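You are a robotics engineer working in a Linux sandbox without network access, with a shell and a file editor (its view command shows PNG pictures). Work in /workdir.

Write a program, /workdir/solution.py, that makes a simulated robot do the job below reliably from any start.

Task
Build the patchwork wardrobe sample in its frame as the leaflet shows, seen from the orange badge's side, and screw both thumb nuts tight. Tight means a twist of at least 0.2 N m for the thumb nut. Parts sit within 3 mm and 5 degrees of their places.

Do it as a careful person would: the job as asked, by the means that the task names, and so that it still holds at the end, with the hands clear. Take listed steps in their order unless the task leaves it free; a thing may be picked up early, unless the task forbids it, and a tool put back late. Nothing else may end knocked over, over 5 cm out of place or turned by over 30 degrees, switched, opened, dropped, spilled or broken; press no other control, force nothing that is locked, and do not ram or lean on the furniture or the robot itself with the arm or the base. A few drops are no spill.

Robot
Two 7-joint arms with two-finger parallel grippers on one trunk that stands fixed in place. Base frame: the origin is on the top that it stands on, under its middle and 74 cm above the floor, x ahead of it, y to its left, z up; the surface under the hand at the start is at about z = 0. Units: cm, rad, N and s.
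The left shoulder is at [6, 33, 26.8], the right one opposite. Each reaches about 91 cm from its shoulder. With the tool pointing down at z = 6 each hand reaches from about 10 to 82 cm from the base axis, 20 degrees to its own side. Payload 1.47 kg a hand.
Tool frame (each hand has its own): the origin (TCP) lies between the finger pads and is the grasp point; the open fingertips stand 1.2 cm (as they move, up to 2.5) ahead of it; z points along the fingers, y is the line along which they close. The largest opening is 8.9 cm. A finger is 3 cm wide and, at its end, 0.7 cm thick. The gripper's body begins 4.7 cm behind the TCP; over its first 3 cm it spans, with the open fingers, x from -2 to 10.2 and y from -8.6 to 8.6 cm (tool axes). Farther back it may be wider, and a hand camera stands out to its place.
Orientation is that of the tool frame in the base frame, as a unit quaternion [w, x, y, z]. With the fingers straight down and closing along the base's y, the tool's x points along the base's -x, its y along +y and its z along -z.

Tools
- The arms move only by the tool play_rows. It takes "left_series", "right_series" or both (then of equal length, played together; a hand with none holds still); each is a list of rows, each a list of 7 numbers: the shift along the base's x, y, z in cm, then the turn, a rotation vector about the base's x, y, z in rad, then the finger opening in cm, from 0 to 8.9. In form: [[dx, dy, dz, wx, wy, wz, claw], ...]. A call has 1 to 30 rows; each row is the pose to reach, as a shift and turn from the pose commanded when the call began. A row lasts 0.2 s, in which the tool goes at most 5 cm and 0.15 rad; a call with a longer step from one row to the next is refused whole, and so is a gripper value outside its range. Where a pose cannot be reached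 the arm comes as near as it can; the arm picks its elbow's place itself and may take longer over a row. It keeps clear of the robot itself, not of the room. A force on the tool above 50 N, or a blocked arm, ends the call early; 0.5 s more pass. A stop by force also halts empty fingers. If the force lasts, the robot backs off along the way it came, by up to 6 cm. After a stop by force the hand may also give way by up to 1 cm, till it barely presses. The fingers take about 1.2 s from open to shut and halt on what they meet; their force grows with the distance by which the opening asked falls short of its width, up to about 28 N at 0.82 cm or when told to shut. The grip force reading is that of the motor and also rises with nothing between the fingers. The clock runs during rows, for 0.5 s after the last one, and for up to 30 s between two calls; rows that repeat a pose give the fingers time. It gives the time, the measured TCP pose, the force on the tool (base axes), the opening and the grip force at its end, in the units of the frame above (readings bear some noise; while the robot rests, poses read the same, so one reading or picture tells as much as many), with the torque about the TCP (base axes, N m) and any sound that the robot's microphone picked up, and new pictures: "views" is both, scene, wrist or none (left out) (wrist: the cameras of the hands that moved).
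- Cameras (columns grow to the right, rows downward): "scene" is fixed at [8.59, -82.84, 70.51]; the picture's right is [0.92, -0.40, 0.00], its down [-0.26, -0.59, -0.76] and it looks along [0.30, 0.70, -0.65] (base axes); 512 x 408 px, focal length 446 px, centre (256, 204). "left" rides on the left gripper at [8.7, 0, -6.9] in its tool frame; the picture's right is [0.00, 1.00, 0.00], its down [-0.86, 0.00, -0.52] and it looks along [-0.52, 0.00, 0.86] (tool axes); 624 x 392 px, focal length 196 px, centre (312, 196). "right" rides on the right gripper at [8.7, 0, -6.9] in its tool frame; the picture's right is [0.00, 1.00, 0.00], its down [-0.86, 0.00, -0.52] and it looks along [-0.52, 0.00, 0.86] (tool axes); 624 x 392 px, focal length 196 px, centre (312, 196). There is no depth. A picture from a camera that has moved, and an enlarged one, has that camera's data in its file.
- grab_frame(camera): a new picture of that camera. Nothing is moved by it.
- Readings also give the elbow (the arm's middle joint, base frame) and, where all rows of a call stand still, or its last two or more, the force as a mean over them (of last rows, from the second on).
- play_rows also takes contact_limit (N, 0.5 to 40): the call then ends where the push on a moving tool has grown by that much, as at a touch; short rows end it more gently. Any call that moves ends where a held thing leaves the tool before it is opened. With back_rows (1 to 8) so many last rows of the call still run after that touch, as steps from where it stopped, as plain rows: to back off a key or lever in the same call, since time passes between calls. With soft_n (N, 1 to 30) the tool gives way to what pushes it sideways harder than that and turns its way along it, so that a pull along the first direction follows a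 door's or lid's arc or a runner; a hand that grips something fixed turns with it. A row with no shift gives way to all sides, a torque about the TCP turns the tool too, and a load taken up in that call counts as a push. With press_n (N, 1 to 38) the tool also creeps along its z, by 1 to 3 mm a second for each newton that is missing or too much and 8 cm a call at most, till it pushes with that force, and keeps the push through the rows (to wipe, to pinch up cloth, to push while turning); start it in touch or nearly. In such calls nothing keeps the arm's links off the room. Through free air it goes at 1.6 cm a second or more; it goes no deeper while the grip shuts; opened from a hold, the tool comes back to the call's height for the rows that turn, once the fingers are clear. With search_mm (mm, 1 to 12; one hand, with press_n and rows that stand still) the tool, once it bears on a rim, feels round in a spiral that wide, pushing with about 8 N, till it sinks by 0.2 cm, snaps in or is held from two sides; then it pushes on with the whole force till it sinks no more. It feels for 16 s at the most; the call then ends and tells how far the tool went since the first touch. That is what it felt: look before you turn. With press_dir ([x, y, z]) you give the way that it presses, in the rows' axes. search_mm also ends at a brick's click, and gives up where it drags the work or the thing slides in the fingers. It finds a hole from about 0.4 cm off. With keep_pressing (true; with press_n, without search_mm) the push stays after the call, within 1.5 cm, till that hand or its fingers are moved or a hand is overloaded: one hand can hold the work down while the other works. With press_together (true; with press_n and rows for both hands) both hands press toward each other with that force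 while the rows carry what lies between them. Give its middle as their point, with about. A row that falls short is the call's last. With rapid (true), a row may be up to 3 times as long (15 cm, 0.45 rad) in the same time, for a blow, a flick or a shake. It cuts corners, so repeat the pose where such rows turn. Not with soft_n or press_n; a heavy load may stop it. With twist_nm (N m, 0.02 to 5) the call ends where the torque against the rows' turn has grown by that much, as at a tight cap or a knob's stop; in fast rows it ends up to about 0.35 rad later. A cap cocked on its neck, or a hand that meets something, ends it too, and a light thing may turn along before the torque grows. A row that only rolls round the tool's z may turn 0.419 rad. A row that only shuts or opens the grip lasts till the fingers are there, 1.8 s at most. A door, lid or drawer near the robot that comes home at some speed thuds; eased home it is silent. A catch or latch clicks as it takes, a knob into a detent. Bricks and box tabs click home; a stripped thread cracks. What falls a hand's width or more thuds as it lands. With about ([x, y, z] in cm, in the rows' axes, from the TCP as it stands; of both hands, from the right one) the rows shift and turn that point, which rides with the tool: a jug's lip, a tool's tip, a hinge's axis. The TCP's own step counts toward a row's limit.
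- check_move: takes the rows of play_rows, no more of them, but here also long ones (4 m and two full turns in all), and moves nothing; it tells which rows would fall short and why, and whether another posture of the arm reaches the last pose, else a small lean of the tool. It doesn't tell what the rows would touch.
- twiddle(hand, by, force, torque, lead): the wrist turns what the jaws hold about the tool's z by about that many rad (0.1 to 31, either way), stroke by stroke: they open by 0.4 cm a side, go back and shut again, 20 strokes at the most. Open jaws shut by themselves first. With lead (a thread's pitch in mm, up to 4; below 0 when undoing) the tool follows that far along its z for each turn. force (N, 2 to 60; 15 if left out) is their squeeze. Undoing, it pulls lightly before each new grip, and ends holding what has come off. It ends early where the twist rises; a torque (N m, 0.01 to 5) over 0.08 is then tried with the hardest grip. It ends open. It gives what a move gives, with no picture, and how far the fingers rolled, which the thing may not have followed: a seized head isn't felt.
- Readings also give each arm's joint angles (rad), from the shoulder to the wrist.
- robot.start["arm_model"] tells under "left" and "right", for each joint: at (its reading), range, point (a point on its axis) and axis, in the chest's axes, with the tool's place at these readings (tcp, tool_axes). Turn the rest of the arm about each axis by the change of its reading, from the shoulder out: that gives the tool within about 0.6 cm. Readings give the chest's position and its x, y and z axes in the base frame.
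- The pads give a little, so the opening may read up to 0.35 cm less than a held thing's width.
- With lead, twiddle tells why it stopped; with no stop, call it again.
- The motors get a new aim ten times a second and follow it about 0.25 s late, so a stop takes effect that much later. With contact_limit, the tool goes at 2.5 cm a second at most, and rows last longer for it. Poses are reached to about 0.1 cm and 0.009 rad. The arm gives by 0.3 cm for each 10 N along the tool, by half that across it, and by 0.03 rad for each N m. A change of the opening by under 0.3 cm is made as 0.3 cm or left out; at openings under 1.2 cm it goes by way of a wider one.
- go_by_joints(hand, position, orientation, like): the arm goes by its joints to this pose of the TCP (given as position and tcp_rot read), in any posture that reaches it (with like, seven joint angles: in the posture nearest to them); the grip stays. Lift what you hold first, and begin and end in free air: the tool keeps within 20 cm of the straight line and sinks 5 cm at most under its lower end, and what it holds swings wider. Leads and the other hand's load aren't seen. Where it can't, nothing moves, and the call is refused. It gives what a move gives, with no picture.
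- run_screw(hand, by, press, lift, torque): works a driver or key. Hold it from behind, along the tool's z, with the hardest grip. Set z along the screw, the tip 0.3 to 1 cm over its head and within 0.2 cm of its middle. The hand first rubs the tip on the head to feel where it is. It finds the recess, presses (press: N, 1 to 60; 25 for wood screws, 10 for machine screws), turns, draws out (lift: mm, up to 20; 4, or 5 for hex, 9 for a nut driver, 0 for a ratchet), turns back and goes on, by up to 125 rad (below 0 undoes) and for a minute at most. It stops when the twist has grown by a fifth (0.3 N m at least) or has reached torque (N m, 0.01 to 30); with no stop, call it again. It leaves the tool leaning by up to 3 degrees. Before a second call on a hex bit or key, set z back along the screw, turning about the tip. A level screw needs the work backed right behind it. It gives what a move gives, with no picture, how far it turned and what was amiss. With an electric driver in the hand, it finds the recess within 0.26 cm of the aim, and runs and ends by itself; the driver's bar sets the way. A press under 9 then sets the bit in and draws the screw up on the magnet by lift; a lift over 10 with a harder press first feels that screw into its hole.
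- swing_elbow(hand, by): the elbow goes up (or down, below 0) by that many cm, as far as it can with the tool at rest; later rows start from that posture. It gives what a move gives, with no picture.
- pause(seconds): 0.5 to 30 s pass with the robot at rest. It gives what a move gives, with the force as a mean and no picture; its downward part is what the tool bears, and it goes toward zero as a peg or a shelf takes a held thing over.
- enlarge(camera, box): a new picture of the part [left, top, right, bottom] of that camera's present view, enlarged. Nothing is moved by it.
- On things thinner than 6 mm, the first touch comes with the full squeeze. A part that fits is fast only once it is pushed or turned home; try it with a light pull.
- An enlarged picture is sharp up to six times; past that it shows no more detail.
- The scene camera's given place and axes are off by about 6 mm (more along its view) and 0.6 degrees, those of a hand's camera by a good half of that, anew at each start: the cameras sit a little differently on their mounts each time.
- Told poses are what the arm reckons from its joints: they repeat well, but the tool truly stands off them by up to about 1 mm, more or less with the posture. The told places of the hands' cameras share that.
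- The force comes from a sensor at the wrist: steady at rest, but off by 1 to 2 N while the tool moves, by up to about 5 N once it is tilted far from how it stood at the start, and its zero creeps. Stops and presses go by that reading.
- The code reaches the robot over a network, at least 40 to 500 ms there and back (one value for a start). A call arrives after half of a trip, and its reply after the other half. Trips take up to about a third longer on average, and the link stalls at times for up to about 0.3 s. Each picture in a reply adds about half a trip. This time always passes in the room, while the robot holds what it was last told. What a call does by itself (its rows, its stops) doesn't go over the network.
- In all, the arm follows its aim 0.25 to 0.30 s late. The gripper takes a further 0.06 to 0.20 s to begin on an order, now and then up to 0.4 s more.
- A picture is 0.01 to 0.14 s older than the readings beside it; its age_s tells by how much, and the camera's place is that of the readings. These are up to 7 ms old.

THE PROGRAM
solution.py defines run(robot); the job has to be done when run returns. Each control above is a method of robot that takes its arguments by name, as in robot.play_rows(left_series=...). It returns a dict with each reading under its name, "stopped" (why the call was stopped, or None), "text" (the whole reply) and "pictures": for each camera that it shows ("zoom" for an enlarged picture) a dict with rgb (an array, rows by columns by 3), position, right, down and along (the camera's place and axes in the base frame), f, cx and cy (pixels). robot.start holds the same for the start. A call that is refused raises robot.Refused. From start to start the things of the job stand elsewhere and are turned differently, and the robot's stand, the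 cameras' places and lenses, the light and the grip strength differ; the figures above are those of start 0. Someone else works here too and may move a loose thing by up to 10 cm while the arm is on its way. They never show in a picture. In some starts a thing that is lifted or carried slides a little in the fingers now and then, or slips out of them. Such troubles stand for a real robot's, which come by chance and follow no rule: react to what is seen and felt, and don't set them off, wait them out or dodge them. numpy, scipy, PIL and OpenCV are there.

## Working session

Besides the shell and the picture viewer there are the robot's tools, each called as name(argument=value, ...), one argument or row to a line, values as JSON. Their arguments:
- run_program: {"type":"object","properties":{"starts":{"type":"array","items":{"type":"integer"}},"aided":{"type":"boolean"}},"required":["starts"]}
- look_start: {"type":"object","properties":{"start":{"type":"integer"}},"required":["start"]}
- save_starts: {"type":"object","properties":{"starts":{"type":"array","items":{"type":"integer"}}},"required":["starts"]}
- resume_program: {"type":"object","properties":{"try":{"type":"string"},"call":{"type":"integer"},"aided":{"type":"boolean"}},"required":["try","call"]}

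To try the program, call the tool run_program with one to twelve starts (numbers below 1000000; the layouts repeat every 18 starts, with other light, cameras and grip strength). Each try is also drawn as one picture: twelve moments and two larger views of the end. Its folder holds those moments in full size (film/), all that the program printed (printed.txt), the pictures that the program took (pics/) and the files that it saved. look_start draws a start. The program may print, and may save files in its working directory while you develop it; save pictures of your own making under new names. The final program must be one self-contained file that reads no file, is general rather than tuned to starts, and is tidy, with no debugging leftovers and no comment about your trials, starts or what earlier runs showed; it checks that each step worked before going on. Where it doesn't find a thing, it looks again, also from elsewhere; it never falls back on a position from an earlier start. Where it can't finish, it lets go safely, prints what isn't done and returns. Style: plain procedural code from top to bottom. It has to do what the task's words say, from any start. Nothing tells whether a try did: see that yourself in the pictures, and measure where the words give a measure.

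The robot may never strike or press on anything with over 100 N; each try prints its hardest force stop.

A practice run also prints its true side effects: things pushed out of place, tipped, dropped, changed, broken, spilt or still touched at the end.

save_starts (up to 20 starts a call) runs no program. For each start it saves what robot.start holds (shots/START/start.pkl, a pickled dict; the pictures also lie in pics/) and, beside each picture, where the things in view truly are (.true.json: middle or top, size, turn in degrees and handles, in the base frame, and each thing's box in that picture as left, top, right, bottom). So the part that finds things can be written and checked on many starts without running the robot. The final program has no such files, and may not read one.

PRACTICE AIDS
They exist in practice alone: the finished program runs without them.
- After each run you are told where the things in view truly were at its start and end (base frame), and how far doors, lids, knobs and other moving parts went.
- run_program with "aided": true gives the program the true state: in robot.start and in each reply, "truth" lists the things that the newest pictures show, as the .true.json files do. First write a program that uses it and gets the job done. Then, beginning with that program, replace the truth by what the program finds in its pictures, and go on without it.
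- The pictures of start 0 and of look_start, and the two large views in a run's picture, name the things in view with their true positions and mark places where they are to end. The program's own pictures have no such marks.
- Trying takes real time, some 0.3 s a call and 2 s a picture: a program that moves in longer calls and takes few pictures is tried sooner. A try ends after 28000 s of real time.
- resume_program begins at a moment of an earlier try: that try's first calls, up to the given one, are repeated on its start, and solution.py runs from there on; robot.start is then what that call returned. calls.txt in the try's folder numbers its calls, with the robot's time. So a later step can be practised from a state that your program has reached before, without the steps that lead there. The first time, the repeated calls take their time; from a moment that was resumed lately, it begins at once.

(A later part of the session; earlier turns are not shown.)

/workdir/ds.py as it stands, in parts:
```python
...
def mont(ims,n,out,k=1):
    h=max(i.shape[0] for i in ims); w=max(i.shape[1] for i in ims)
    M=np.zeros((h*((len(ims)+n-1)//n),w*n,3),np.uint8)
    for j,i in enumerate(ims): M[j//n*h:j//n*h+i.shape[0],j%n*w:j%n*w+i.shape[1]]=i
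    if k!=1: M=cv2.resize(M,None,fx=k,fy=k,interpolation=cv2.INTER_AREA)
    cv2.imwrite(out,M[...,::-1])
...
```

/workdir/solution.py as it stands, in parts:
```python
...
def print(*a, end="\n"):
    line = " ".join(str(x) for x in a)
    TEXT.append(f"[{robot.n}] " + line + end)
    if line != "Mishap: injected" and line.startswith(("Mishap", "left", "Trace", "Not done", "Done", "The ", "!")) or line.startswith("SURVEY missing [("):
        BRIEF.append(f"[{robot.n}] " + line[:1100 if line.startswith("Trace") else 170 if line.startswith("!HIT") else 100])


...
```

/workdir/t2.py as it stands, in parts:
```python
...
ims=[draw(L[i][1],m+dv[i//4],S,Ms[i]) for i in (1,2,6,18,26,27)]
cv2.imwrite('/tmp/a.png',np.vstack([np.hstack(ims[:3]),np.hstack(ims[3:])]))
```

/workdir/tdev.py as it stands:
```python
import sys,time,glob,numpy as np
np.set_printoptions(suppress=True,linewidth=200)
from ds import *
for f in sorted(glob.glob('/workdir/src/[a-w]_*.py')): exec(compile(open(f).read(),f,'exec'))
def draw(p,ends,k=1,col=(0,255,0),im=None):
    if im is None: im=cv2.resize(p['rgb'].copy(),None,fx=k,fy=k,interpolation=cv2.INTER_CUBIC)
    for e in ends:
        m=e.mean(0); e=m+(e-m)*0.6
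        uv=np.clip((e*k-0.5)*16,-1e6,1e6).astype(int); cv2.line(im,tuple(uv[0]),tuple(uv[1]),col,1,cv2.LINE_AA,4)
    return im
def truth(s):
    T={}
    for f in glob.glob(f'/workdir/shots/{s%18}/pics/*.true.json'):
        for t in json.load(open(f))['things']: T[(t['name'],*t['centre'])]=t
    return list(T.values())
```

run_program(
  starts=[181,315,344,360,364,366,368,370,371,373,375,377],
)

```text
start 181: the program ran to its end; ended at 2187 s after 901 calls; force stops 0; side effects: none; picture: runs/047_start181/film.png
truly, at the start (base frame, cm): grooved stile middle [42.0, 41.2, 10.6], turned -85.0 degrees; grooved stile middle [23.4, -45.0, 10.6], turned -89.0 degrees; tall panel middle [33.8, 26.3, 4.0], turned -98.0 degrees; medium panel middle [21.2, -34.1, 2.8], turned -96.0 degrees; trim strip middle [8.8, 20.9, 0.6], turned -103.0 degrees; low panel middle [36.1, -42.2, 1.4], turned 89.0 degrees; medium panel middle [29.1, 27.0, 2.8], turned -98.0 degrees; trim strip middle [0.7, -16.5, 0.6], turned 7.0 degrees; tall panel middle [30.8, -35.1, 4.0], turned -96.0 degrees; trim strip middle [12.9, 4.5, 0.6], turned 114.0 degrees; low panel middle [18.7, 17.6, 1.4], turned 170.0 degrees; medium panel middle [24.3, 27.6, 2.8], turned -98.0 degrees; trim strip middle [21.3, -16.5, 0.6], turned 64.0 degrees; low panel middle [25.9, 53.5, 1.4], turned 43.0 degrees; trim strip middle [46.3, -9.1, 0.6], turned 67.0 degrees; tall panel middle [26.0, -34.6, 4.0], turned -96.0 degrees
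truly, at the end (base frame, cm): grooved stile middle [35.5, 5.0, 11.6], turned -90.0 degrees; grooved stile middle [35.5, -6.9, 11.6], turned -90.0 degrees; tall panel middle [35.5, 11.0, 7.4], turned 90.0 degrees; medium panel middle [35.5, 11.0, 14.2], turned -90.0 degrees; trim strip middle [35.5, -12.9, 13.0], turned 90.0 degrees; low panel middle [35.5, 11.0, 19.0], turned 90.0 degrees; medium panel middle [35.5, -1.0, 6.2], turned -90.0 degrees; tall panel middle [35.6, -0.9, 13.0], turned -90.0 degrees; trim strip middle [35.5, -0.9, 9.0], turned 90.0 degrees; low panel middle [35.6, -0.9, 19.0], turned 90.0 degrees; medium panel middle [35.5, -12.9, 6.2], turned -90.0 degrees; low panel middle [35.6, -13.0, 11.0], turned 90.0 degrees; trim strip middle [35.6, -12.9, 9.0], turned 90.0 degrees; tall panel middle [35.6, -12.9, 17.0], turned -90.0 degrees; top rail middle [35.5, -1.0, 21.2], turned -90.0 degrees; thumb nut middle [35.5, 16.9, 22.7], turned -25.0 degrees
[466] Mishap: the strip is not where it was seen
[536] ! SEARCH strip [19.   6.1  0.6] [ 0. -0.  1.] 0.91 0.0
[773] Mishap: the nut is not where it was seen
[846] ! SEARCH nut [17.7 44.6  0.9] [ 0. -0.  1.] 0.88 0.1
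[901] Done: the wardrobe is built and both nuts are tight.

start 315: the program ran to its end; ended at 1759 s after 764 calls; force stops 0; side effects: none; picture: runs/047_start315/film.png
truly, at the start (base frame, cm): grooved stile middle [35.4, 45.4, 10.6], turned -98.0 degrees; grooved stile middle [24.4, -41.7, 10.6], turned -97.0 degrees; tall panel middle [38.7, 27.5, 4.0], turned -90.0 degrees; trim strip middle [10.7, -2.4, 0.6], turned 102.0 degrees; medium panel middle [19.0, -29.6, 2.8], turned -92.0 degrees; trim strip middle [8.5, -12.0, 0.6], turned -178.0 degrees; low panel middle [15.8, -56.1, 1.4], turned -77.0 degrees; medium panel middle [33.9, 27.5, 2.8], turned -90.0 degrees; trim strip middle [5.5, 12.0, 0.6], turned 84.0 degrees; tall panel middle [28.6, -30.0, 4.0], turned -92.0 degrees; trim strip middle [13.7, 9.2, 0.6], turned -7.0 degrees; low panel middle [9.3, 25.4, 1.4], turned 4.0 degrees; medium panel middle [29.1, 27.6, 2.8], turned -90.0 degrees; trim strip middle [15.3, -1.9, 0.6], turned -99.0 degrees; low panel middle [19.9, 41.8, 1.4], turned 40.0 degrees; trim strip middle [42.2, 12.6, 0.6], turned -133.0 degrees
truly, at the end (base frame, cm): grooved stile middle [30.5, 5.0, 11.6], turned -90.0 degrees; tall panel middle [30.6, 10.9, 7.4], turned -90.0 degrees; medium panel middle [30.5, 11.0, 14.2], turned -90.0 degrees; trim strip middle [30.5, 11.0, 17.0], turned -90.0 degrees; low panel middle [30.5, 11.0, 19.0], turned -90.0 degrees; medium panel middle [30.5, -1.0, 6.2], turned -90.0 degrees; tall panel middle [30.5, -1.0, 13.0], turned -90.0 degrees; medium panel middle [30.5, -12.9, 6.2], turned -90.0 degrees; trim strip middle [30.6, 11.0, 11.4], turned 90.0 degrees; low panel middle [30.5, -12.9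, 11.0], turned 90.0 degrees; trim strip middle [30.5, -12.9, 9.0], turned -90.0 degrees; tall panel middle [30.5, -12.9, 17.0], turned 90.0 degrees; top rail middle [30.6, -1.0, 21.2], turned -90.0 degrees; thumb nut middle [30.5, 16.9, 22.7], turned -26.0 degrees
[764] Done: the wardrobe is built and both nuts are tight.

start 344: the program ran to its end; ended at 2007 s after 857 calls; force stops 0; side effects: none; picture: runs/047_start344/film.png
truly, at the start (base frame, cm): grooved stile middle [35.9, 15.5, 10.6], turned -98.0 degrees; grooved stile middle [37.2, -69.6, 10.6], turned -85.0 degrees; tall panel middle [44.7, 4.5, 4.0], turned -90.0 degrees; trim strip middle [54.0, -3.3, 0.6], turned 50.0 degrees; medium panel middle [30.4, -57.5, 2.8], turned -97.0 degrees; trim strip middle [17.7, -30.5, 0.6], turned 173.0 degrees; low panel middle [11.8, -67.7, 1.4], turned -128.0 degrees; medium panel middle [39.9, 4.6, 2.8], turned -90.0 degrees; trim strip middle [45.9, -48.9, 0.6], turned -173.0 degrees; tall panel middle [39.9, -58.6, 4.0], turned -97.0 degrees; trim strip middle [25.4, -21.1, 0.6], turned 120.0 degrees; low panel middle [49.4, 8.9, 1.4], turned 98.0 degrees; medium panel middle [35.1, 4.6, 2.8], turned -90.0 degrees; trim strip middle [8.2, -18.6, 0.6], turned -153.0 degrees; low panel middle [17.4, -8.6, 1.4], turned 42.0 degrees; trim strip middle [9.8, -42.8, 0.6], turned 20.0 degrees
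truly, at the end (base frame, cm): grooved stile middle [40.5, -20.0, 11.6], turned -90.0 degrees; grooved stile middle [40.5, -32.0, 11.6], turned -90.0 degrees; tall panel middle [40.6, -14.0, 7.4], turned 90.0 degrees; trim strip middle [40.5, -26.0, 9.0], turned 90.0 degrees; medium panel middle [40.5, -14.0, 14.2], turned -90.0 degrees; trim strip middle [40.5, -26.0, 17.0], turned 90.0 degrees; medium panel middle [40.5, -26.0, 6.2], turned -90.0 degrees; trim strip middle [40.5, -14.0, 11.4], turned 90.0 degrees; tall panel middle [40.5, -26.0, 13.0], turned -90.0 degrees; trim strip middle [40.5, -38.0, 9.0], turned 90.0 degrees; low panel middle [40.6, -25.9, 19.0], turned 90.0 degrees; medium panel middle [40.5, -38.0, 6.2], turned -90.0 degrees; trim strip middle [40.6, -37.9, 13.0], turned -90.0 degrees; low panel middle [40.5, -38.0, 11.0], turned 90.0 degrees; tall panel middle [40.5, -38.0, 17.0], turned 90.0 degrees; top rail middle [40.6, -26.0, 21.2], turned -90.0 degrees
[274] Mishap: the strip did not come up: stopped in row 5 (left hand): the held thing left the tool; the c
[359] ! SEARCH strip [ 25.7 -20.8   0.5] [ 0.  0. -1.] 0.68 0.0
[382] ! SEARCH strip [ 25.8 -20.8   0.6] [ 0.  1. -0.] 0.66 0.0
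[402] ! SEARCH strip [ 25.7 -20.8   0.6] [ 0.  0. -1.] 0.7 0.0
[857] Done: the wardrobe is built and both nuts are tight.

start 360: the program ran to its end; ended at 1992 s after 983 calls; force stops 0; side effects: none; picture: runs/047_start360/film.png
truly, at the start (base frame, cm): grooved stile middle [47.1, 47.2, 10.6], turned -84.0 degrees; grooved stile middle [33.2, -39.6, 10.6], turned -83.0 degrees; tall panel middle [43.2, 31.4, 4.0], turned -97.0 degrees; trim strip middle [26.2, 18.0, 0.6], turned -80.0 degrees; medium panel middle [30.3, -26.0, 2.8], turned -90.0 degrees; trim strip middle [23.0, -11.3, 0.6], turned -88.0 degrees; low panel middle [44.3, -31.1, 1.4], turned -100.0 degrees; medium panel middle [38.4, 32.0, 2.8], turned -97.0 degrees; trim strip middle [18.5, -15.2, 0.6], turned -93.0 degrees; tall panel middle [39.9, -26.0, 4.0], turned -90.0 degrees; trim strip middle [54.4, 18.9, 0.6], turned 4.0 degrees; low panel middle [9.9, 17.1, 1.4], turned 75.0 degrees; medium panel middle [33.7, 32.6, 2.8], turned -97.0 degrees; trim strip middle [23.4, 1.3, 0.6], turned 127.0 degrees; low panel middle [23.2, 52.0, 1.4], turned -175.0 degrees; trim strip middle [7.9, -18.9, 0.6], turned 112.0 degrees
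truly, at the end (base frame, cm): grooved stile middle [40.5, 10.0, 11.6], turned -90.0 degrees; grooved stile middle [40.5, -2.0, 11.6], turned -90.0 degrees; tall panel middle [40.5, 15.9, 7.4], turned 90.0 degrees; trim strip middle [40.5, -7.9, 13.0], turned 90.0 degrees; medium panel middle [40.6, 16.0, 14.2], turned -90.0 degrees; low panel middle [40.5, 16.0, 19.0], turned -90.0 degrees; medium panel middle [40.6, 4.0, 6.2], turned -90.0 degrees; tall panel middle [40.6, 4.0, 13.0], turned -90.0 degrees; trim strip middle [40.6, 4.0, 9.0], turned -90.0 degrees; medium panel middle [40.6, -7.9, 6.2], turned -90.0 degrees; trim strip middle [40.6, -7.9, 9.0], turned 90.0 degrees; low panel middle [40.6, -8.0, 11.0], turned -90.0 degrees; tall panel middle [40.5, -7.9, 17.0], turned -90.0 degrees; top rail middle [40.6, 3.9, 21.2], turned -90.0 degrees; thumb nut middle [40.5, 21.9, 22.7], turned 85.0 degrees
[415] Mishap: the right hand did not get to [30. -7. 28.]: stopped in row 5 (right hand): the held thing l
[500] ! SEARCH strip [26.3 18.2  0.6] [-0. -0.  1.] 0.66 0.0
[524] ! SEARCH strip [26.3 18.2  0.6] [-0. -0.  1.] 0.65 0.0
[537] ! SEARCH strip [43.  31.   0.8] [0.   0.97 0.24] 0.68 0.24
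[566] ! DRAG strip right 0.0 [  7.9 -18.5   3.8] [7.4 3.1 0. ] -1.7 []
[574] !  pulled [ 15.34 -15.56   3.59] [-2.1, 1.5, 5.5] None
[646] ! SEARCH strip [ 14.6 -16.3   0.6] [ 0.  0. -1.] 0.85 0.0
[781] Mishap: the left hand did not get to [31.  3. 29.]: stopped in row 1 (left hand): the held thing lef
[857] ! SEARCH low [22.9 -0.4  1.4] [-0.  0.  1.] 0.96 0.0
[983] Done: the wardrobe is built and both nuts are tight.

start 364: the program ran to its end; ended at 1663 s after 777 calls; force stops 0; side effects: none; picture: runs/047_start364/film.png
truly, at the start (base frame, cm): grooved stile middle [33.6, 34.6, 10.6], turned -102.0 degrees; grooved stile middle [47.8, -48.9, 10.6], turned -91.0 degrees; tall panel middle [44.2, 23.9, 4.0], turned -91.0 degrees; trim strip middle [24.0, 4.6, 0.6], turned 170.0 degrees; medium panel middle [35.0, -33.8, 2.8], turned -96.0 degrees; trim strip middle [23.9, -15.1, 0.6], turned -107.0 degrees; low panel middle [32.9, -59.7, 1.4], turned -150.0 degrees; medium panel middle [39.4, 24.0, 2.8], turned -91.0 degrees; trim strip middle [17.7, -16.7, 0.6], turned 103.0 degrees; tall panel middle [44.6, -34.8, 4.0], turned -96.0 degrees; trim strip middle [28.8, -4.5, 0.6], turned -96.0 degrees; low panel middle [25.3, 43.5, 1.4], turned 24.0 degrees; medium panel middle [34.6, 24.0, 2.8], turned -91.0 degrees; trim strip middle [18.9, 18.4, 0.6], turned -65.0 degrees; low panel middle [52.8, 21.3, 1.4], turned -93.0 degrees; trim strip middle [21.7, -35.0, 0.6], turned -131.0 degrees
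truly, at the end (base frame, cm): grooved stile middle [40.5, 0.0, 11.6], turned -90.0 degrees; grooved stile middle [40.5, -12.0, 11.6], turned -90.0 degrees; tall panel middle [40.5, 5.9, 7.4], turned 90.0 degrees; trim strip middle [40.5, -17.9, 9.0], turned 90.0 degrees; medium panel middle [40.6, 6.0, 14.2], turned -90.0 degrees; trim strip middle [40.5, -6.0, 17.0], turned -90.0 degrees; medium panel middle [40.6, -6.0, 6.2], turned -90.0 degrees; tall panel middle [40.6, -6.0, 13.0], turned -90.0 degrees; trim strip middle [40.6, 5.9, 11.4], turned -90.0 degrees; low panel middle [40.6, -6.0, 19.0], turned -90.0 degrees; medium panel middle [40.5, -17.9, 6.2], turned 90.0 degrees; trim strip middle [40.6, -6.0, 9.0], turned -90.0 degrees; low panel middle [40.5, -17.9, 11.0], turned -90.0 degrees; trim strip middle [40.5, -17.9, 13.0], turned 90.0 degrees; tall panel middle [40.5, -17.9, 17.0], turned 90.0 degrees; top rail middle [40.5, -6.0, 21.2], turned 90.0 degrees
[656] Mishap: the nut is not where it was seen
[724] ! SEARCH nut [44.  12.4 -0.7] [ 0.  -1.  -0.1] 0.52 1.0
[737] ! SEARCH nut [30.8 -6.4  0.9] [-0.  0.  1.] 0.78 0.0
[777] Done: the wardrobe is built and both nuts are tight.

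start 366: the program ran to its end; ended at 2435 s after 1082 calls; force stops 0; side effects: none; picture: runs/047_start366/film.png
truly, at the start (base frame, cm): grooved stile middle [35.0, 37.1, 10.6], turned -73.0 degrees; grooved stile middle [39.7, -48.5, 10.6], turned -65.0 degrees; tall panel middle [47.9, 25.3, 4.0], turned -76.0 degrees; medium panel middle [26.0, -34.9, 2.8], turned -87.0 degrees; trim strip middle [19.3, -14.5, 0.6], turned -159.0 degrees; low panel middle [32.3, -58.9, 1.4], turned -45.0 degrees; medium panel middle [43.2, 24.2, 2.8], turned -76.0 degrees; tall panel middle [35.6, -34.4, 4.0], turned -87.0 degrees; trim strip middle [58.3, 1.1, 0.6], turned 46.0 degrees; low panel middle [33.9, 21.9, 2.0], turned -76.0 degrees; medium panel middle [38.5, 23.0, 2.8], turned -76.0 degrees; low panel middle [29.2, 20.7, 2.0], turned -76.0 degrees; trim strip middle [52.5, -11.2, 0.6], turned -80.0 degrees; tall panel middle [30.8, -34.6, 4.0], turned -87.0 degrees; top rail middle [31.2, -5.4, 0.7], turned -93.0 degrees; thumb nut middle [22.8, 31.8, 0.9], turned 90.0 degrees
truly, at the end (base frame, cm): grooved stile middle [40.5, 0.0, 11.6], turned -90.0 degrees; grooved stile middle [40.5, -12.0, 11.6], turned -90.0 degrees; tall panel middle [40.6, 6.0, 7.4], turned -90.0 degrees; trim strip middle [40.6, -17.9, 13.0], turned 90.0 degrees; medium panel middle [40.5, 6.0, 14.2], turned 90.0 degrees; trim strip middle [40.6, -6.0, 9.0], turned -90.0 degrees; low panel middle [40.5, 6.0, 19.0], turned -90.0 degrees; medium panel middle [40.5, -5.9, 6.2], turned -90.0 degrees; trim strip middle [40.5, 6.0, 17.0], turned 90.0 degrees; tall panel middle [40.6, -6.0, 13.0], turned -90.0 degrees; trim strip middle [40.6, -17.9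, 9.0], turned 90.0 degrees; low panel middle [40.6, -6.0, 19.0], turned -90.0 degrees; medium panel middle [40.5, -17.9, 6.2], turned -90.0 degrees; trim strip middle [40.6, 6.0, 11.4], turned -90.0 degrees; low panel middle [40.5, -17.9, 11.0], turned -90.0 degrees; trim strip middle [40.6, -6.0, 17.0], turned -90.0 degrees
[523] Mishap: the fingers met something on their way to the strip
[646] Mishap: the strip is not where it was seen
[716] ! SEARCH strip [18.6 -4.4  0.6] [-0. -0. -1.] 0.9 0.0
[876] Mishap: the nut is not where it was seen
[946] ! SEARCH nut [ 19.4 -49.3   0.9] [-0.  0.  1.] 0.89 0.1
[952] Mishap: the nut is not where it was seen
[1022] ! SEARCH nut [ 19.4 -49.3   0.8] [-0.  0.  1.] 0.86 0.2
[1082] Done: the wardrobe is built and both nuts are tight.

start 368: the program ran to its end; ended at 2623 s after 2952 calls; force stops 0; side effects: none; picture: runs/047_start368/film.png
truly, at the start (base frame, cm): grooved stile middle [43.2, 50.2, 10.6], turned -82.0 degrees; grooved stile middle [48.8, -28.8, 10.6], turned -100.0 degrees; tall panel middle [50.8, 39.7, 4.0], turned -86.0 degrees; trim strip middle [18.9, -0.4, 0.6], turned 8.0 degrees; medium panel middle [31.3, -28.4, 2.8], turned -78.0 degrees; low panel middle [10.6, -16.9, 1.4], turned 117.0 degrees; medium panel middle [46.0, 39.4, 2.8], turned -86.0 degrees; trim strip middle [20.5, -10.2, 0.6], turned 50.0 degrees; tall panel middle [40.7, -26.3, 4.0], turned -78.0 degrees; trim strip middle [58.9, 3.0, 0.6], turned -109.0 degrees; low panel middle [36.4, 38.8, 2.0], turned -86.0 degrees; medium panel middle [41.2, 39.1, 2.8], turned -86.0 degrees; trim strip middle [27.9, 1.0, 0.6], turned -90.0 degrees; low panel middle [20.8, 47.8, 1.4], turned 38.0 degrees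; trim strip middle [20.9, 13.8, 0.6], turned -63.0 degrees; tall panel middle [36.0, -27.3, 4.0], turned -78.0 degrees
truly, at the end (base frame, cm): grooved stile middle [40.5, 10.0, 11.6], turned -90.0 degrees; grooved stile middle [40.5, -1.9, 11.6], turned -90.0 degrees; tall panel middle [40.5, 16.0, 7.4], turned -90.0 degrees; trim strip middle [40.6, 4.0, 9.0], turned 90.0 degrees; medium panel middle [40.6, 16.0, 14.2], turned -90.0 degrees; trim strip middle [40.5, 16.0, 17.0], turned -90.0 degrees; low panel middle [40.6, 15.9, 19.0], turned 90.0 degrees; medium panel middle [40.5, 4.0, 6.2], turned -90.0 degrees; trim strip middle [40.6, 16.0, 11.4], turned 90.0 degrees; tall panel middle [40.6, 4.0, 13.0], turned -90.0 degrees; trim strip middle [40.6, 4.0, 17.0], turned -90.0 degrees; low panel middle [40.6, 4.0, 19.0], turned -90.0 degrees; medium panel middle [40.6, -7.8, 6.2], turned -90.0 degrees; trim strip middle [40.6, -7.8, 13.0], turned -90.0 degrees; low panel middle [40.6, -7.9, 11.0], turned 90.0 degrees; trim strip middle [40.6, -7.8, 9.0], turned 90.0 degrees
[291] Mishap: the strip is not where it was seen
[363] ! SEARCH strip [64.8  5.1  0.6] [-0. -0.  1.] 0.78 0.0
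[2906] Mishap: there is no room to put the nut down
[2952] Done: the wardrobe is built and both nuts are tight.

start 370: the program ran to its end; ended at 1909 s after 841 calls; force stops 0; side effects: none; picture: runs/047_start370/film.png
truly, at the start (base frame, cm): grooved stile middle [38.9, 41.9, 10.6], turned -78.0 degrees; grooved stile middle [48.4, -47.6, 10.6], turned -77.0 degrees; tall panel middle [43.9, 29.6, 4.0], turned -89.0 degrees; trim strip middle [24.3, 3.9, 0.6], turned -74.0 degrees; medium panel middle [30.7, -35.6, 2.8], turned -82.0 degrees; trim strip middle [14.7, -2.1, 0.6], turned 141.0 degrees; low panel middle [20.8, -9.0, 1.4], turned -177.0 degrees; medium panel middle [39.1, 29.5, 2.8], turned -89.0 degrees; trim strip middle [49.0, -29.6, 0.6], turned -97.0 degrees; tall panel middle [40.2, -34.3, 4.0], turned -82.0 degrees; trim strip middle [49.5, 23.0, 0.6], turned 105.0 degrees; low panel middle [21.2, 45.7, 1.4], turned -144.0 degrees; medium panel middle [34.3, 29.4, 2.8], turned -89.0 degrees; trim strip middle [58.0, -15.4, 0.6], turned 34.0 degrees; low panel middle [11.5, 13.1, 1.4], turned 103.0 degrees; trim strip middle [54.6, 0.9, 0.6], turned -44.0 degrees
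truly, at the end (base frame, cm): grooved stile middle [40.5, 5.0, 11.6], turned -90.0 degrees; grooved stile middle [40.5, -6.9, 11.6], turned -90.0 degrees; tall panel middle [40.5, 11.0, 7.4], turned 90.0 degrees; trim strip middle [40.5, -1.0, 9.0], turned -90.0 degrees; medium panel middle [40.5, 11.0, 14.2], turned -90.0 degrees; low panel middle [40.5, 11.0, 19.0], turned -90.0 degrees; medium panel middle [40.5, -0.9, 6.2], turned -90.0 degrees; trim strip middle [40.5, -12.8, 9.0], turned -90.0 degrees; tall panel middle [40.5, -0.9, 13.0], turned -90.0 degrees; trim strip middle [40.6, -0.9, 17.0], turned 90.0 degrees; low panel middle [40.5, -0.9, 19.0], turned -90.0 degrees; medium panel middle [40.5, -12.8, 6.2], turned -90.0 degrees; trim strip middle [40.5, 11.0, 17.0], turned -90.0 degrees; low panel middle [40.5, -12.9, 11.0], turned -90.0 degrees; trim strip middle [40.5, -12.9, 13.0], turned 90.0 degrees; tall panel middle [40.6, -13.0, 17.0], turned -90.0 degrees
[320] Mishap: the tall did not come up: stopped in row 5 (right hand): the held thing left the tool; the c
[392] ! SEARCH tall [ 40.3 -34.3   4. ] [-0.  0. -1.] 0.89 0.0
[394] !PLAN ('tall', 'white', 0) right [ 40.3 -34.3   7.4] 1.4 set_in 708.2
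[659] Mishap: the nut is not where it was seen
[729] ! SEARCH nut [ 21.1 -48.4   0.8] [-0. -0.  1.] 0.86 0.1
[841] Done: the wardrobe is built and both nuts are tight.

start 371: the program ran to its end; ended at 1829 s after 811 calls; force stops 0; side effects: none; picture: runs/047_start371/film.png
truly, at the start (base frame, cm): grooved stile middle [34.2, 37.5, 10.6], turned -53.0 degrees; grooved stile middle [32.1, -48.6, 10.6], turned -84.0 degrees; tall panel middle [48.1, 26.4, 4.0], turned -86.0 degrees; trim strip middle [17.9, 0.0, 0.6], turned -89.0 degrees; medium panel middle [28.1, -35.0, 2.8], turned -81.0 degrees; trim strip middle [23.6, 11.6, 0.6], turned 81.0 degrees; low panel middle [11.0, -47.9, 1.4], turned 105.0 degrees; medium panel middle [43.3, 26.0, 2.8], turned -86.0 degrees; trim strip middle [13.4, -13.7, 0.6], turned -157.0 degrees; tall panel middle [37.6, -33.5, 4.0], turned -81.0 degrees; trim strip middle [11.7, 13.4, 0.6], turned 116.0 degrees; low panel middle [55.3, 13.5, 1.4], turned -18.0 degrees; medium panel middle [38.5, 25.7, 2.8], turned -86.0 degrees; trim strip middle [57.0, 2.6, 0.6], turned 84.0 degrees; low panel middle [16.4, 25.5, 1.4], turned -140.0 degrees; trim strip middle [23.8, -17.1, 0.6], turned -54.0 degrees
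truly, at the end (base frame, cm): grooved stile middle [40.5, 0.0, 11.6], turned -90.0 degrees; grooved stile middle [40.5, -12.0, 11.6], turned -90.0 degrees; tall panel middle [40.6, 5.9, 7.4], turned -90.0 degrees; trim strip middle [40.5, 5.9, 11.4], turned -90.0 degrees; medium panel middle [40.5, 6.0, 14.2], turned -90.0 degrees; trim strip middle [40.6, -6.0, 9.0], turned 90.0 degrees; low panel middle [40.6, 5.9, 19.0], turned -90.0 degrees; medium panel middle [40.6, -6.0, 6.2], turned -90.0 degrees; trim strip middle [40.6, -18.0, 9.0], turned -90.0 degrees; tall panel middle [40.6, -6.1, 13.0], turned -90.0 degrees; trim strip middle [40.6, -18.0, 13.0], turned -90.0 degrees; low panel middle [40.6, -6.1, 19.0], turned -90.0 degrees; medium panel middle [40.6, -18.0, 6.2], turned -90.0 degrees; trim strip middle [40.6, -6.1, 17.0], turned 90.0 degrees; low panel middle [40.6, -17.9, 11.0], turned 90.0 degrees; trim strip middle [40.6, 5.9, 17.0], turned -90.0 degrees
[291] Mishap: the strip is not where it was seen
[366] ! SEARCH strip [61.7 -0.1  0.6] [-0. -0.  1.] 0.75 0.0
[811] Done: the wardrobe is built and both nuts are tight.

start 373: the program ran to its end; ended at 2527 s after 1243 calls; force stops 0; side effects: none; picture: runs/047_start373/film.png
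truly, at the start (base frame, cm): grooved stile middle [38.9, 70.3, 10.6], turned -104.0 degrees; grooved stile middle [32.9, -17.1, 10.6], turned -84.0 degrees; tall panel middle [44.5, 53.5, 4.0], turned -93.0 degrees; trim strip middle [23.9, 38.5, 0.6], turned 94.0 degrees; medium panel middle [35.9, -3.8, 2.8], turned -92.0 degrees; trim strip middle [20.0, 25.5, 0.6], turned -133.0 degrees; low panel middle [12.2, 9.3, 1.4], turned -162.0 degrees; medium panel middle [39.7, 53.8, 2.8], turned -93.0 degrees; trim strip middle [14.1, 46.9, 0.6], turned 87.0 degrees; tall panel middle [45.5, -4.1, 4.0], turned -92.0 degrees; trim strip middle [52.8, 23.1, 0.6], turned 105.0 degrees; low panel middle [56.0, 47.7, 1.4], turned 110.0 degrees; medium panel middle [34.9, 54.1, 2.8], turned -93.0 degrees; trim strip middle [56.9, 8.9, 0.6], turned -169.0 degrees; trim strip middle [16.6, -1.9, 0.6], turned -177.0 degrees; tall panel middle [40.7, -4.0, 4.0], turned -92.0 degrees
truly, at the end (base frame, cm): grooved stile middle [40.5, 29.9, 11.6], turned -90.0 degrees; grooved stile middle [40.5, 18.0, 11.6], turned -90.0 degrees; tall panel middle [40.6, 35.9, 7.4], turned 90.0 degrees; trim strip middle [40.6, 23.9, 17.0], turned 90.0 degrees; medium panel middle [40.5, 36.0, 14.2], turned -90.0 degrees; trim strip middle [40.6, 12.0, 13.0], turned -90.0 degrees; low panel middle [40.6, 35.9, 19.0], turned 90.0 degrees; medium panel middle [40.6, 24.0, 6.2], turned -90.0 degrees; trim strip middle [40.6, 35.9, 17.0], turned 90.0 degrees; tall panel middle [40.6, 23.9, 13.0], turned -90.0 degrees; trim strip middle [40.6, 24.0, 9.0], turned 90.0 degrees; low panel middle [40.6, 23.9, 19.0], turned 90.0 degrees; medium panel middle [40.5, 12.1, 6.2], turned -90.0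 degrees; trim strip middle [40.6, 35.9, 11.4], turned -90.0 degrees; low panel middle [40.6, 12.0, 11.0], turned 90.0 degrees; trim strip middle [40.6, 12.1, 9.0], turned -90.0 degrees
[248] Mishap: the strip is not where it was seen
[333] ! SEARCH strip [14.9  5.9  0.6] [-0. -0.  1.] 0.79 0.0
[656] Mishap: the left hand did not get to [31. 35. 29.]: stopped in row 17 (left hand): the held thing le
[731] ! SEARCH low [24.1 23.5  0.5] [0. 1. 0.] 0.9 0.0
[735] !PLAN ('low', 'white', 1) right [25.3 24.3  0.5] 0.7 hand_over 1359.9
[751] ! OVER low [-0.24  0.02  0.35] [ 0.   -0.05  0.  ] [0.9  0.5  0.52 0.39 0.33]
[883] Mishap: the nut did not come up: stopped in row 7 (left hand): the held thing left the tool; the com
[955] ! SEARCH nut [45.8 23.3  1.3] [-0.  1. -0.] 0.47 0.0
[968] ! SEARCH nut [ 11.8 -18.5   1.3] [ 0.  1. -0.] 0.43 0.0
[983] ! SEARCH nut [23.1 -1.   0.8] [ 0.  0. -1.] 0.0 0.0
[997] ! SEARCH nut [ 11.8 -18.4   1.2] [ 1. -0. -0.] 0.86 0.0
[1015] !PLAN ('nut', 'black', 1) right [ 11.  -18.4   1.2] 1.4 lay_down 2012.6
[1098] ! SEARCH nut [45.5 22.7  0.3] [1.   0.   0.01] 0.47 0.0
[1112] ! SEARCH nut [24.9 -1.   0.9] [-0.  0.  1.] 0.76 0.0
[1124] Mishap: the left hand did not get to [31. 42. 29.]: stopped in row 24 (left hand): the held thing le
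[1196] ! SEARCH nut [44.1 16.7 -1.3] [-0.    0.98 -0.2 ] 0.34 1.0
[1208] ! SEARCH nut [30.5 42.6  0.9] [-0.  0.  1.] 0.82 0.0
[1243] Done: the wardrobe is built and both nuts are tight.

start 375: the program ran to its end; ended at 3355 s after 1419 calls; force stops 0; side effects: none; picture: runs/047_start375/film.png
truly, at the start (base frame, cm): grooved stile middle [37.4, 57.6, 10.6], turned -121.0 degrees; grooved stile middle [48.4, -18.0, 10.6], turned -115.0 degrees; tall panel middle [44.9, 44.6, 4.0], turned -89.0 degrees; trim strip middle [19.4, 20.4, 0.6], turned 35.0 degrees; medium panel middle [30.2, -14.0, 2.8], turned -88.0 degrees; trim strip middle [22.3, 11.8, 0.6], turned -9.0 degrees; low panel middle [15.5, -23.2, 1.4], turned -33.0 degrees; medium panel middle [40.1, 44.5, 2.8], turned -89.0 degrees; trim strip middle [16.2, 2.9, 0.6], turned 13.0 degrees; tall panel middle [39.8, -13.6, 4.0], turned -88.0 degrees; trim strip middle [25.0, 32.2, 0.6], turned -89.0 degrees; low panel middle [56.0, 45.7, 1.4], turned -95.0 degrees; medium panel middle [35.3, 44.4, 2.8], turned -89.0 degrees; trim strip middle [11.4, -9.8, 0.6], turned 102.0 degrees; low panel middle [54.1, 33.2, 1.4], turned -74.0 degrees; trim strip middle [52.7, 9.2, 0.6], turned -53.0 degrees
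truly, at the end (base frame, cm): grooved stile middle [40.5, 8.1, 11.6], turned 90.0 degrees; grooved stile middle [40.5, 20.0, 11.6], turned 90.0 degrees; tall panel middle [40.5, 26.0, 7.4], turned 90.0 degrees; trim strip middle [40.6, 26.0, 17.0], turned 90.0 degrees; medium panel middle [40.6, 26.0, 14.2], turned -90.0 degrees; trim strip middle [40.6, 2.1, 9.0], turned -90.0 degrees; low panel middle [40.6, 26.0, 19.0], turned 90.0 degrees; medium panel middle [40.6, 14.0, 6.2], turned -90.0 degrees; trim strip middle [40.6, 14.0, 9.0], turned 90.0 degrees; tall panel middle [40.6, 14.1, 13.0], turned -90.0 degrees; trim strip middle [40.6, 2.0, 13.0], turned -90.0 degrees; low panel middle [40.6, 14.1, 19.0], turned -90.0 degrees; medium panel middle [40.6, 2.1, 6.2], turned -90.0 degrees; trim strip middle [40.6, 14.1, 17.0], turned 90.0 degrees; low panel middle [40.6, 2.0, 11.0], turned 90.0 degrees; trim strip middle [40.6, 25.9, 11.4], turned -90.0 degrees
[147] Mishap: the right hand did not get to [30. 20. 26.]: stopped in row 12 (right hand): the held thing 
[224] ! SEARCH stile [47.7 -0.7  1. ] [ 0.97  0.25 -0.01] 0.51 0.0
[238] ! SEARCH stile [36.7 50.5  0.9] [ 1. -0.  0.] 0.25 0.05
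[251] ! SEARCH stile [ 41.2 -15.    9.3] [ 0. -0. -1.] 0.27 0.0
[266] ! SEARCH stile [47.5 -0.5  1. ] [ 0.   -1.    0.01] 0.55 0.0
[279] ! SEARCH stile [47.5 -0.5  1. ] [-0.  1.  0.] 0.55 0.0
[292] ! SEARCH stile [47.5 -0.5  1. ] [ 0.01 -1.    0.  ] 0.56 0.0
[309] ! SEARCH stile [47.4 -0.7  1. ] [-0. -1.  0.] 0.54 0.0
[323] ! SEARCH stile [47.5 -0.6  0.9] [ 0. -1.  0.] 0.52 0.0
[338] ! SEARCH stile [47.5 -0.4  1. ] [ 0. -1.  0.] 0.58 0.0
[353] ! SEARCH stile [47.9 -0.7  1. ] [-1.  0. -0.] 0.58 0.0
[368] ! SEARCH stile [45.3 43.7  0.5] [-0.09 -0.99  0.07] 0.28 0.29
[372] !PLAN ('stile', 'metal', 1) left [48.6  8.6  1. ] 9.0 hand_over 880.5
[382] Mishap: the stile lies on another side than it seemed
[442] !PLAN ('stile', 'metal', 1) left [48.7  8.8  0.8] 7.2 lay_down 985.7
[529] ! SEARCH stile [ 4.8 16.4  1. ] [ 0. -1. -0.] 0.57 0.0
[541] ! SEARCH stile [36.7 50.3  0.9] [1. 0. 0.] 0.27 0.05
[554] ! SEARCH stile [ 57.4 -21.3   1.6] [ 0.99 -0.1   0.07] 0.47 0.0
[566] ! SEARCH stile [ 6.2 14.8  1.6] [-0.    1.   -0.01] 0.43 0.0
[582] ! SEARCH stile [ 5.5 15.7  1. ] [-0.  1.  0.] 0.5 0.0
[597] ! SEARCH stile [ 5.5 15.7  1. ] [ 0. -1.  0.] 0.52 0.0
[612] ! SEARCH stile [ 4.9 16.3  1. ] [ 0. -1.  0.] 0.56 0.0
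[625] ! SEARCH stile [ 4.8 16.3  1.2] [-0.  1.  0.] 0.63 0.0
[626] !PLAN ('stile', 'metal', 1) left [11.3  9.7  1.2] 2.3 hand_over 1473.0
[642] ! OVER stile [ 0.03 -0.22  0.23] [-0.    0.01 -0.02] [0.65 0.35 0.26 0.29 0.27]
[704] Mishap: the medium did not come up: stopped in row 6 (left hand): the held thing left the tool; the 
[776] ! SEARCH medium [40.1 45.   2.8] [ 0.   -0.01  1.  ] 0.79 0.0
[806] !PLAN ('medium', 'red', 0) left [40.1 45.   5. ] 0.8 set_in 1841.4
[1209] Mishap: the left hand did not get to [31. 14. 28.]: stopped in row 5 (left hand): the held thing lef
[1284] ! SEARCH rail [32.  13.2  0.7] [ 0. -0. -1.] 0.93 0.0
[1419] Done: the wardrobe is built and both nuts are tight.

start 377: the program ran to its end; ended at 1576 s after 669 calls; force stops 0; side effects: none; picture: runs/047_start377/film.png
truly, at the start (base frame, cm): grooved stile middle [35.4, 53.7, 10.6], turned -62.0 degrees; grooved stile middle [41.2, -31.8, 10.6], turned -128.0 degrees; tall panel middle [38.3, 38.8, 4.0], turned -96.0 degrees; trim strip middle [18.5, 29.0, 0.6], turned 180.0 degrees; medium panel middle [31.0, -18.8, 2.8], turned -98.0 degrees; trim strip middle [6.1, -15.1, 0.6], turned 31.0 degrees; low panel middle [26.2, -18.2, 2.0], turned -98.0 degrees; medium panel middle [33.6, 39.4, 2.8], turned -96.0 degrees; trim strip middle [12.6, -8.7, 0.6], turned 179.0 degrees; tall panel middle [40.5, -20.1, 4.0], turned -98.0 degrees; trim strip middle [12.2, 11.6, 0.6], turned -34.0 degrees; low panel middle [21.4, 17.4, 1.4], turned -75.0 degrees; medium panel middle [28.8, 39.9, 2.8], turned -96.0 degrees; trim strip middle [56.2, 4.9, 0.6], turned 16.0 degrees; low panel middle [50.3, 36.1, 1.4], turned -134.0 degrees; trim strip middle [50.0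, 14.6, 0.6], turned 108.0 degrees
truly, at the end (base frame, cm): grooved stile middle [35.5, 15.0, 11.6], turned -90.0 degrees; tall panel middle [35.5, 21.0, 7.4], turned 91.0 degrees; trim strip middle [35.5, 9.0, 17.0], turned 90.0 degrees; medium panel middle [35.5, 21.0, 14.2], turned -90.0 degrees; low panel middle [35.5, 21.0, 19.0], turned -90.0 degrees; medium panel middle [35.5, 9.1, 6.2], turned -90.0 degrees; trim strip middle [35.6, -3.0, 13.0], turned -90.0 degrees; tall panel middle [35.6, 9.0, 13.0], turned -90.0 degrees; trim strip middle [35.6, 9.0, 9.0], turned -90.0 degrees; low panel middle [35.5, 9.1, 19.0], turned -90.0 degrees; medium panel middle [35.5, -2.9, 6.2], turned -90.0 degrees; trim strip middle [35.6, 20.9, 11.4], turned 90.0 degrees; low panel middle [35.6, -3.0, 11.0], turned -90.0 degrees; trim strip middle [35.6, -2.9, 9.0], turned 90.0 degrees; tall panel middle [35.5, -2.9, 17.0], turned 90.0 degrees; top rail middle [35.6, 9.1, 21.2], turned -90.0 degrees
[669] Done: the wardrobe is built and both nuts are tight.
```

```bash
cd /workdir; cp solution.py /workdir/good_047.py; python3 - <<'E'
from ov import *
ims=[]
for d in sorted(glob.glob('runs/047_*')):
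    f=sorted(glob.glob(d+'/film/*.png'))[-1]; im=cv2.imread(f)[...,::-1].copy(); cv2.putText(im,d[-3:],(5,25),0,.9,(255,0,0),2); ims.append(im)
print(ims[0].shape); mont(ims,4,'/tmp/a.png',1400/4/ims[0].shape[1])
E
```

```text
(400, 640, 3)
```

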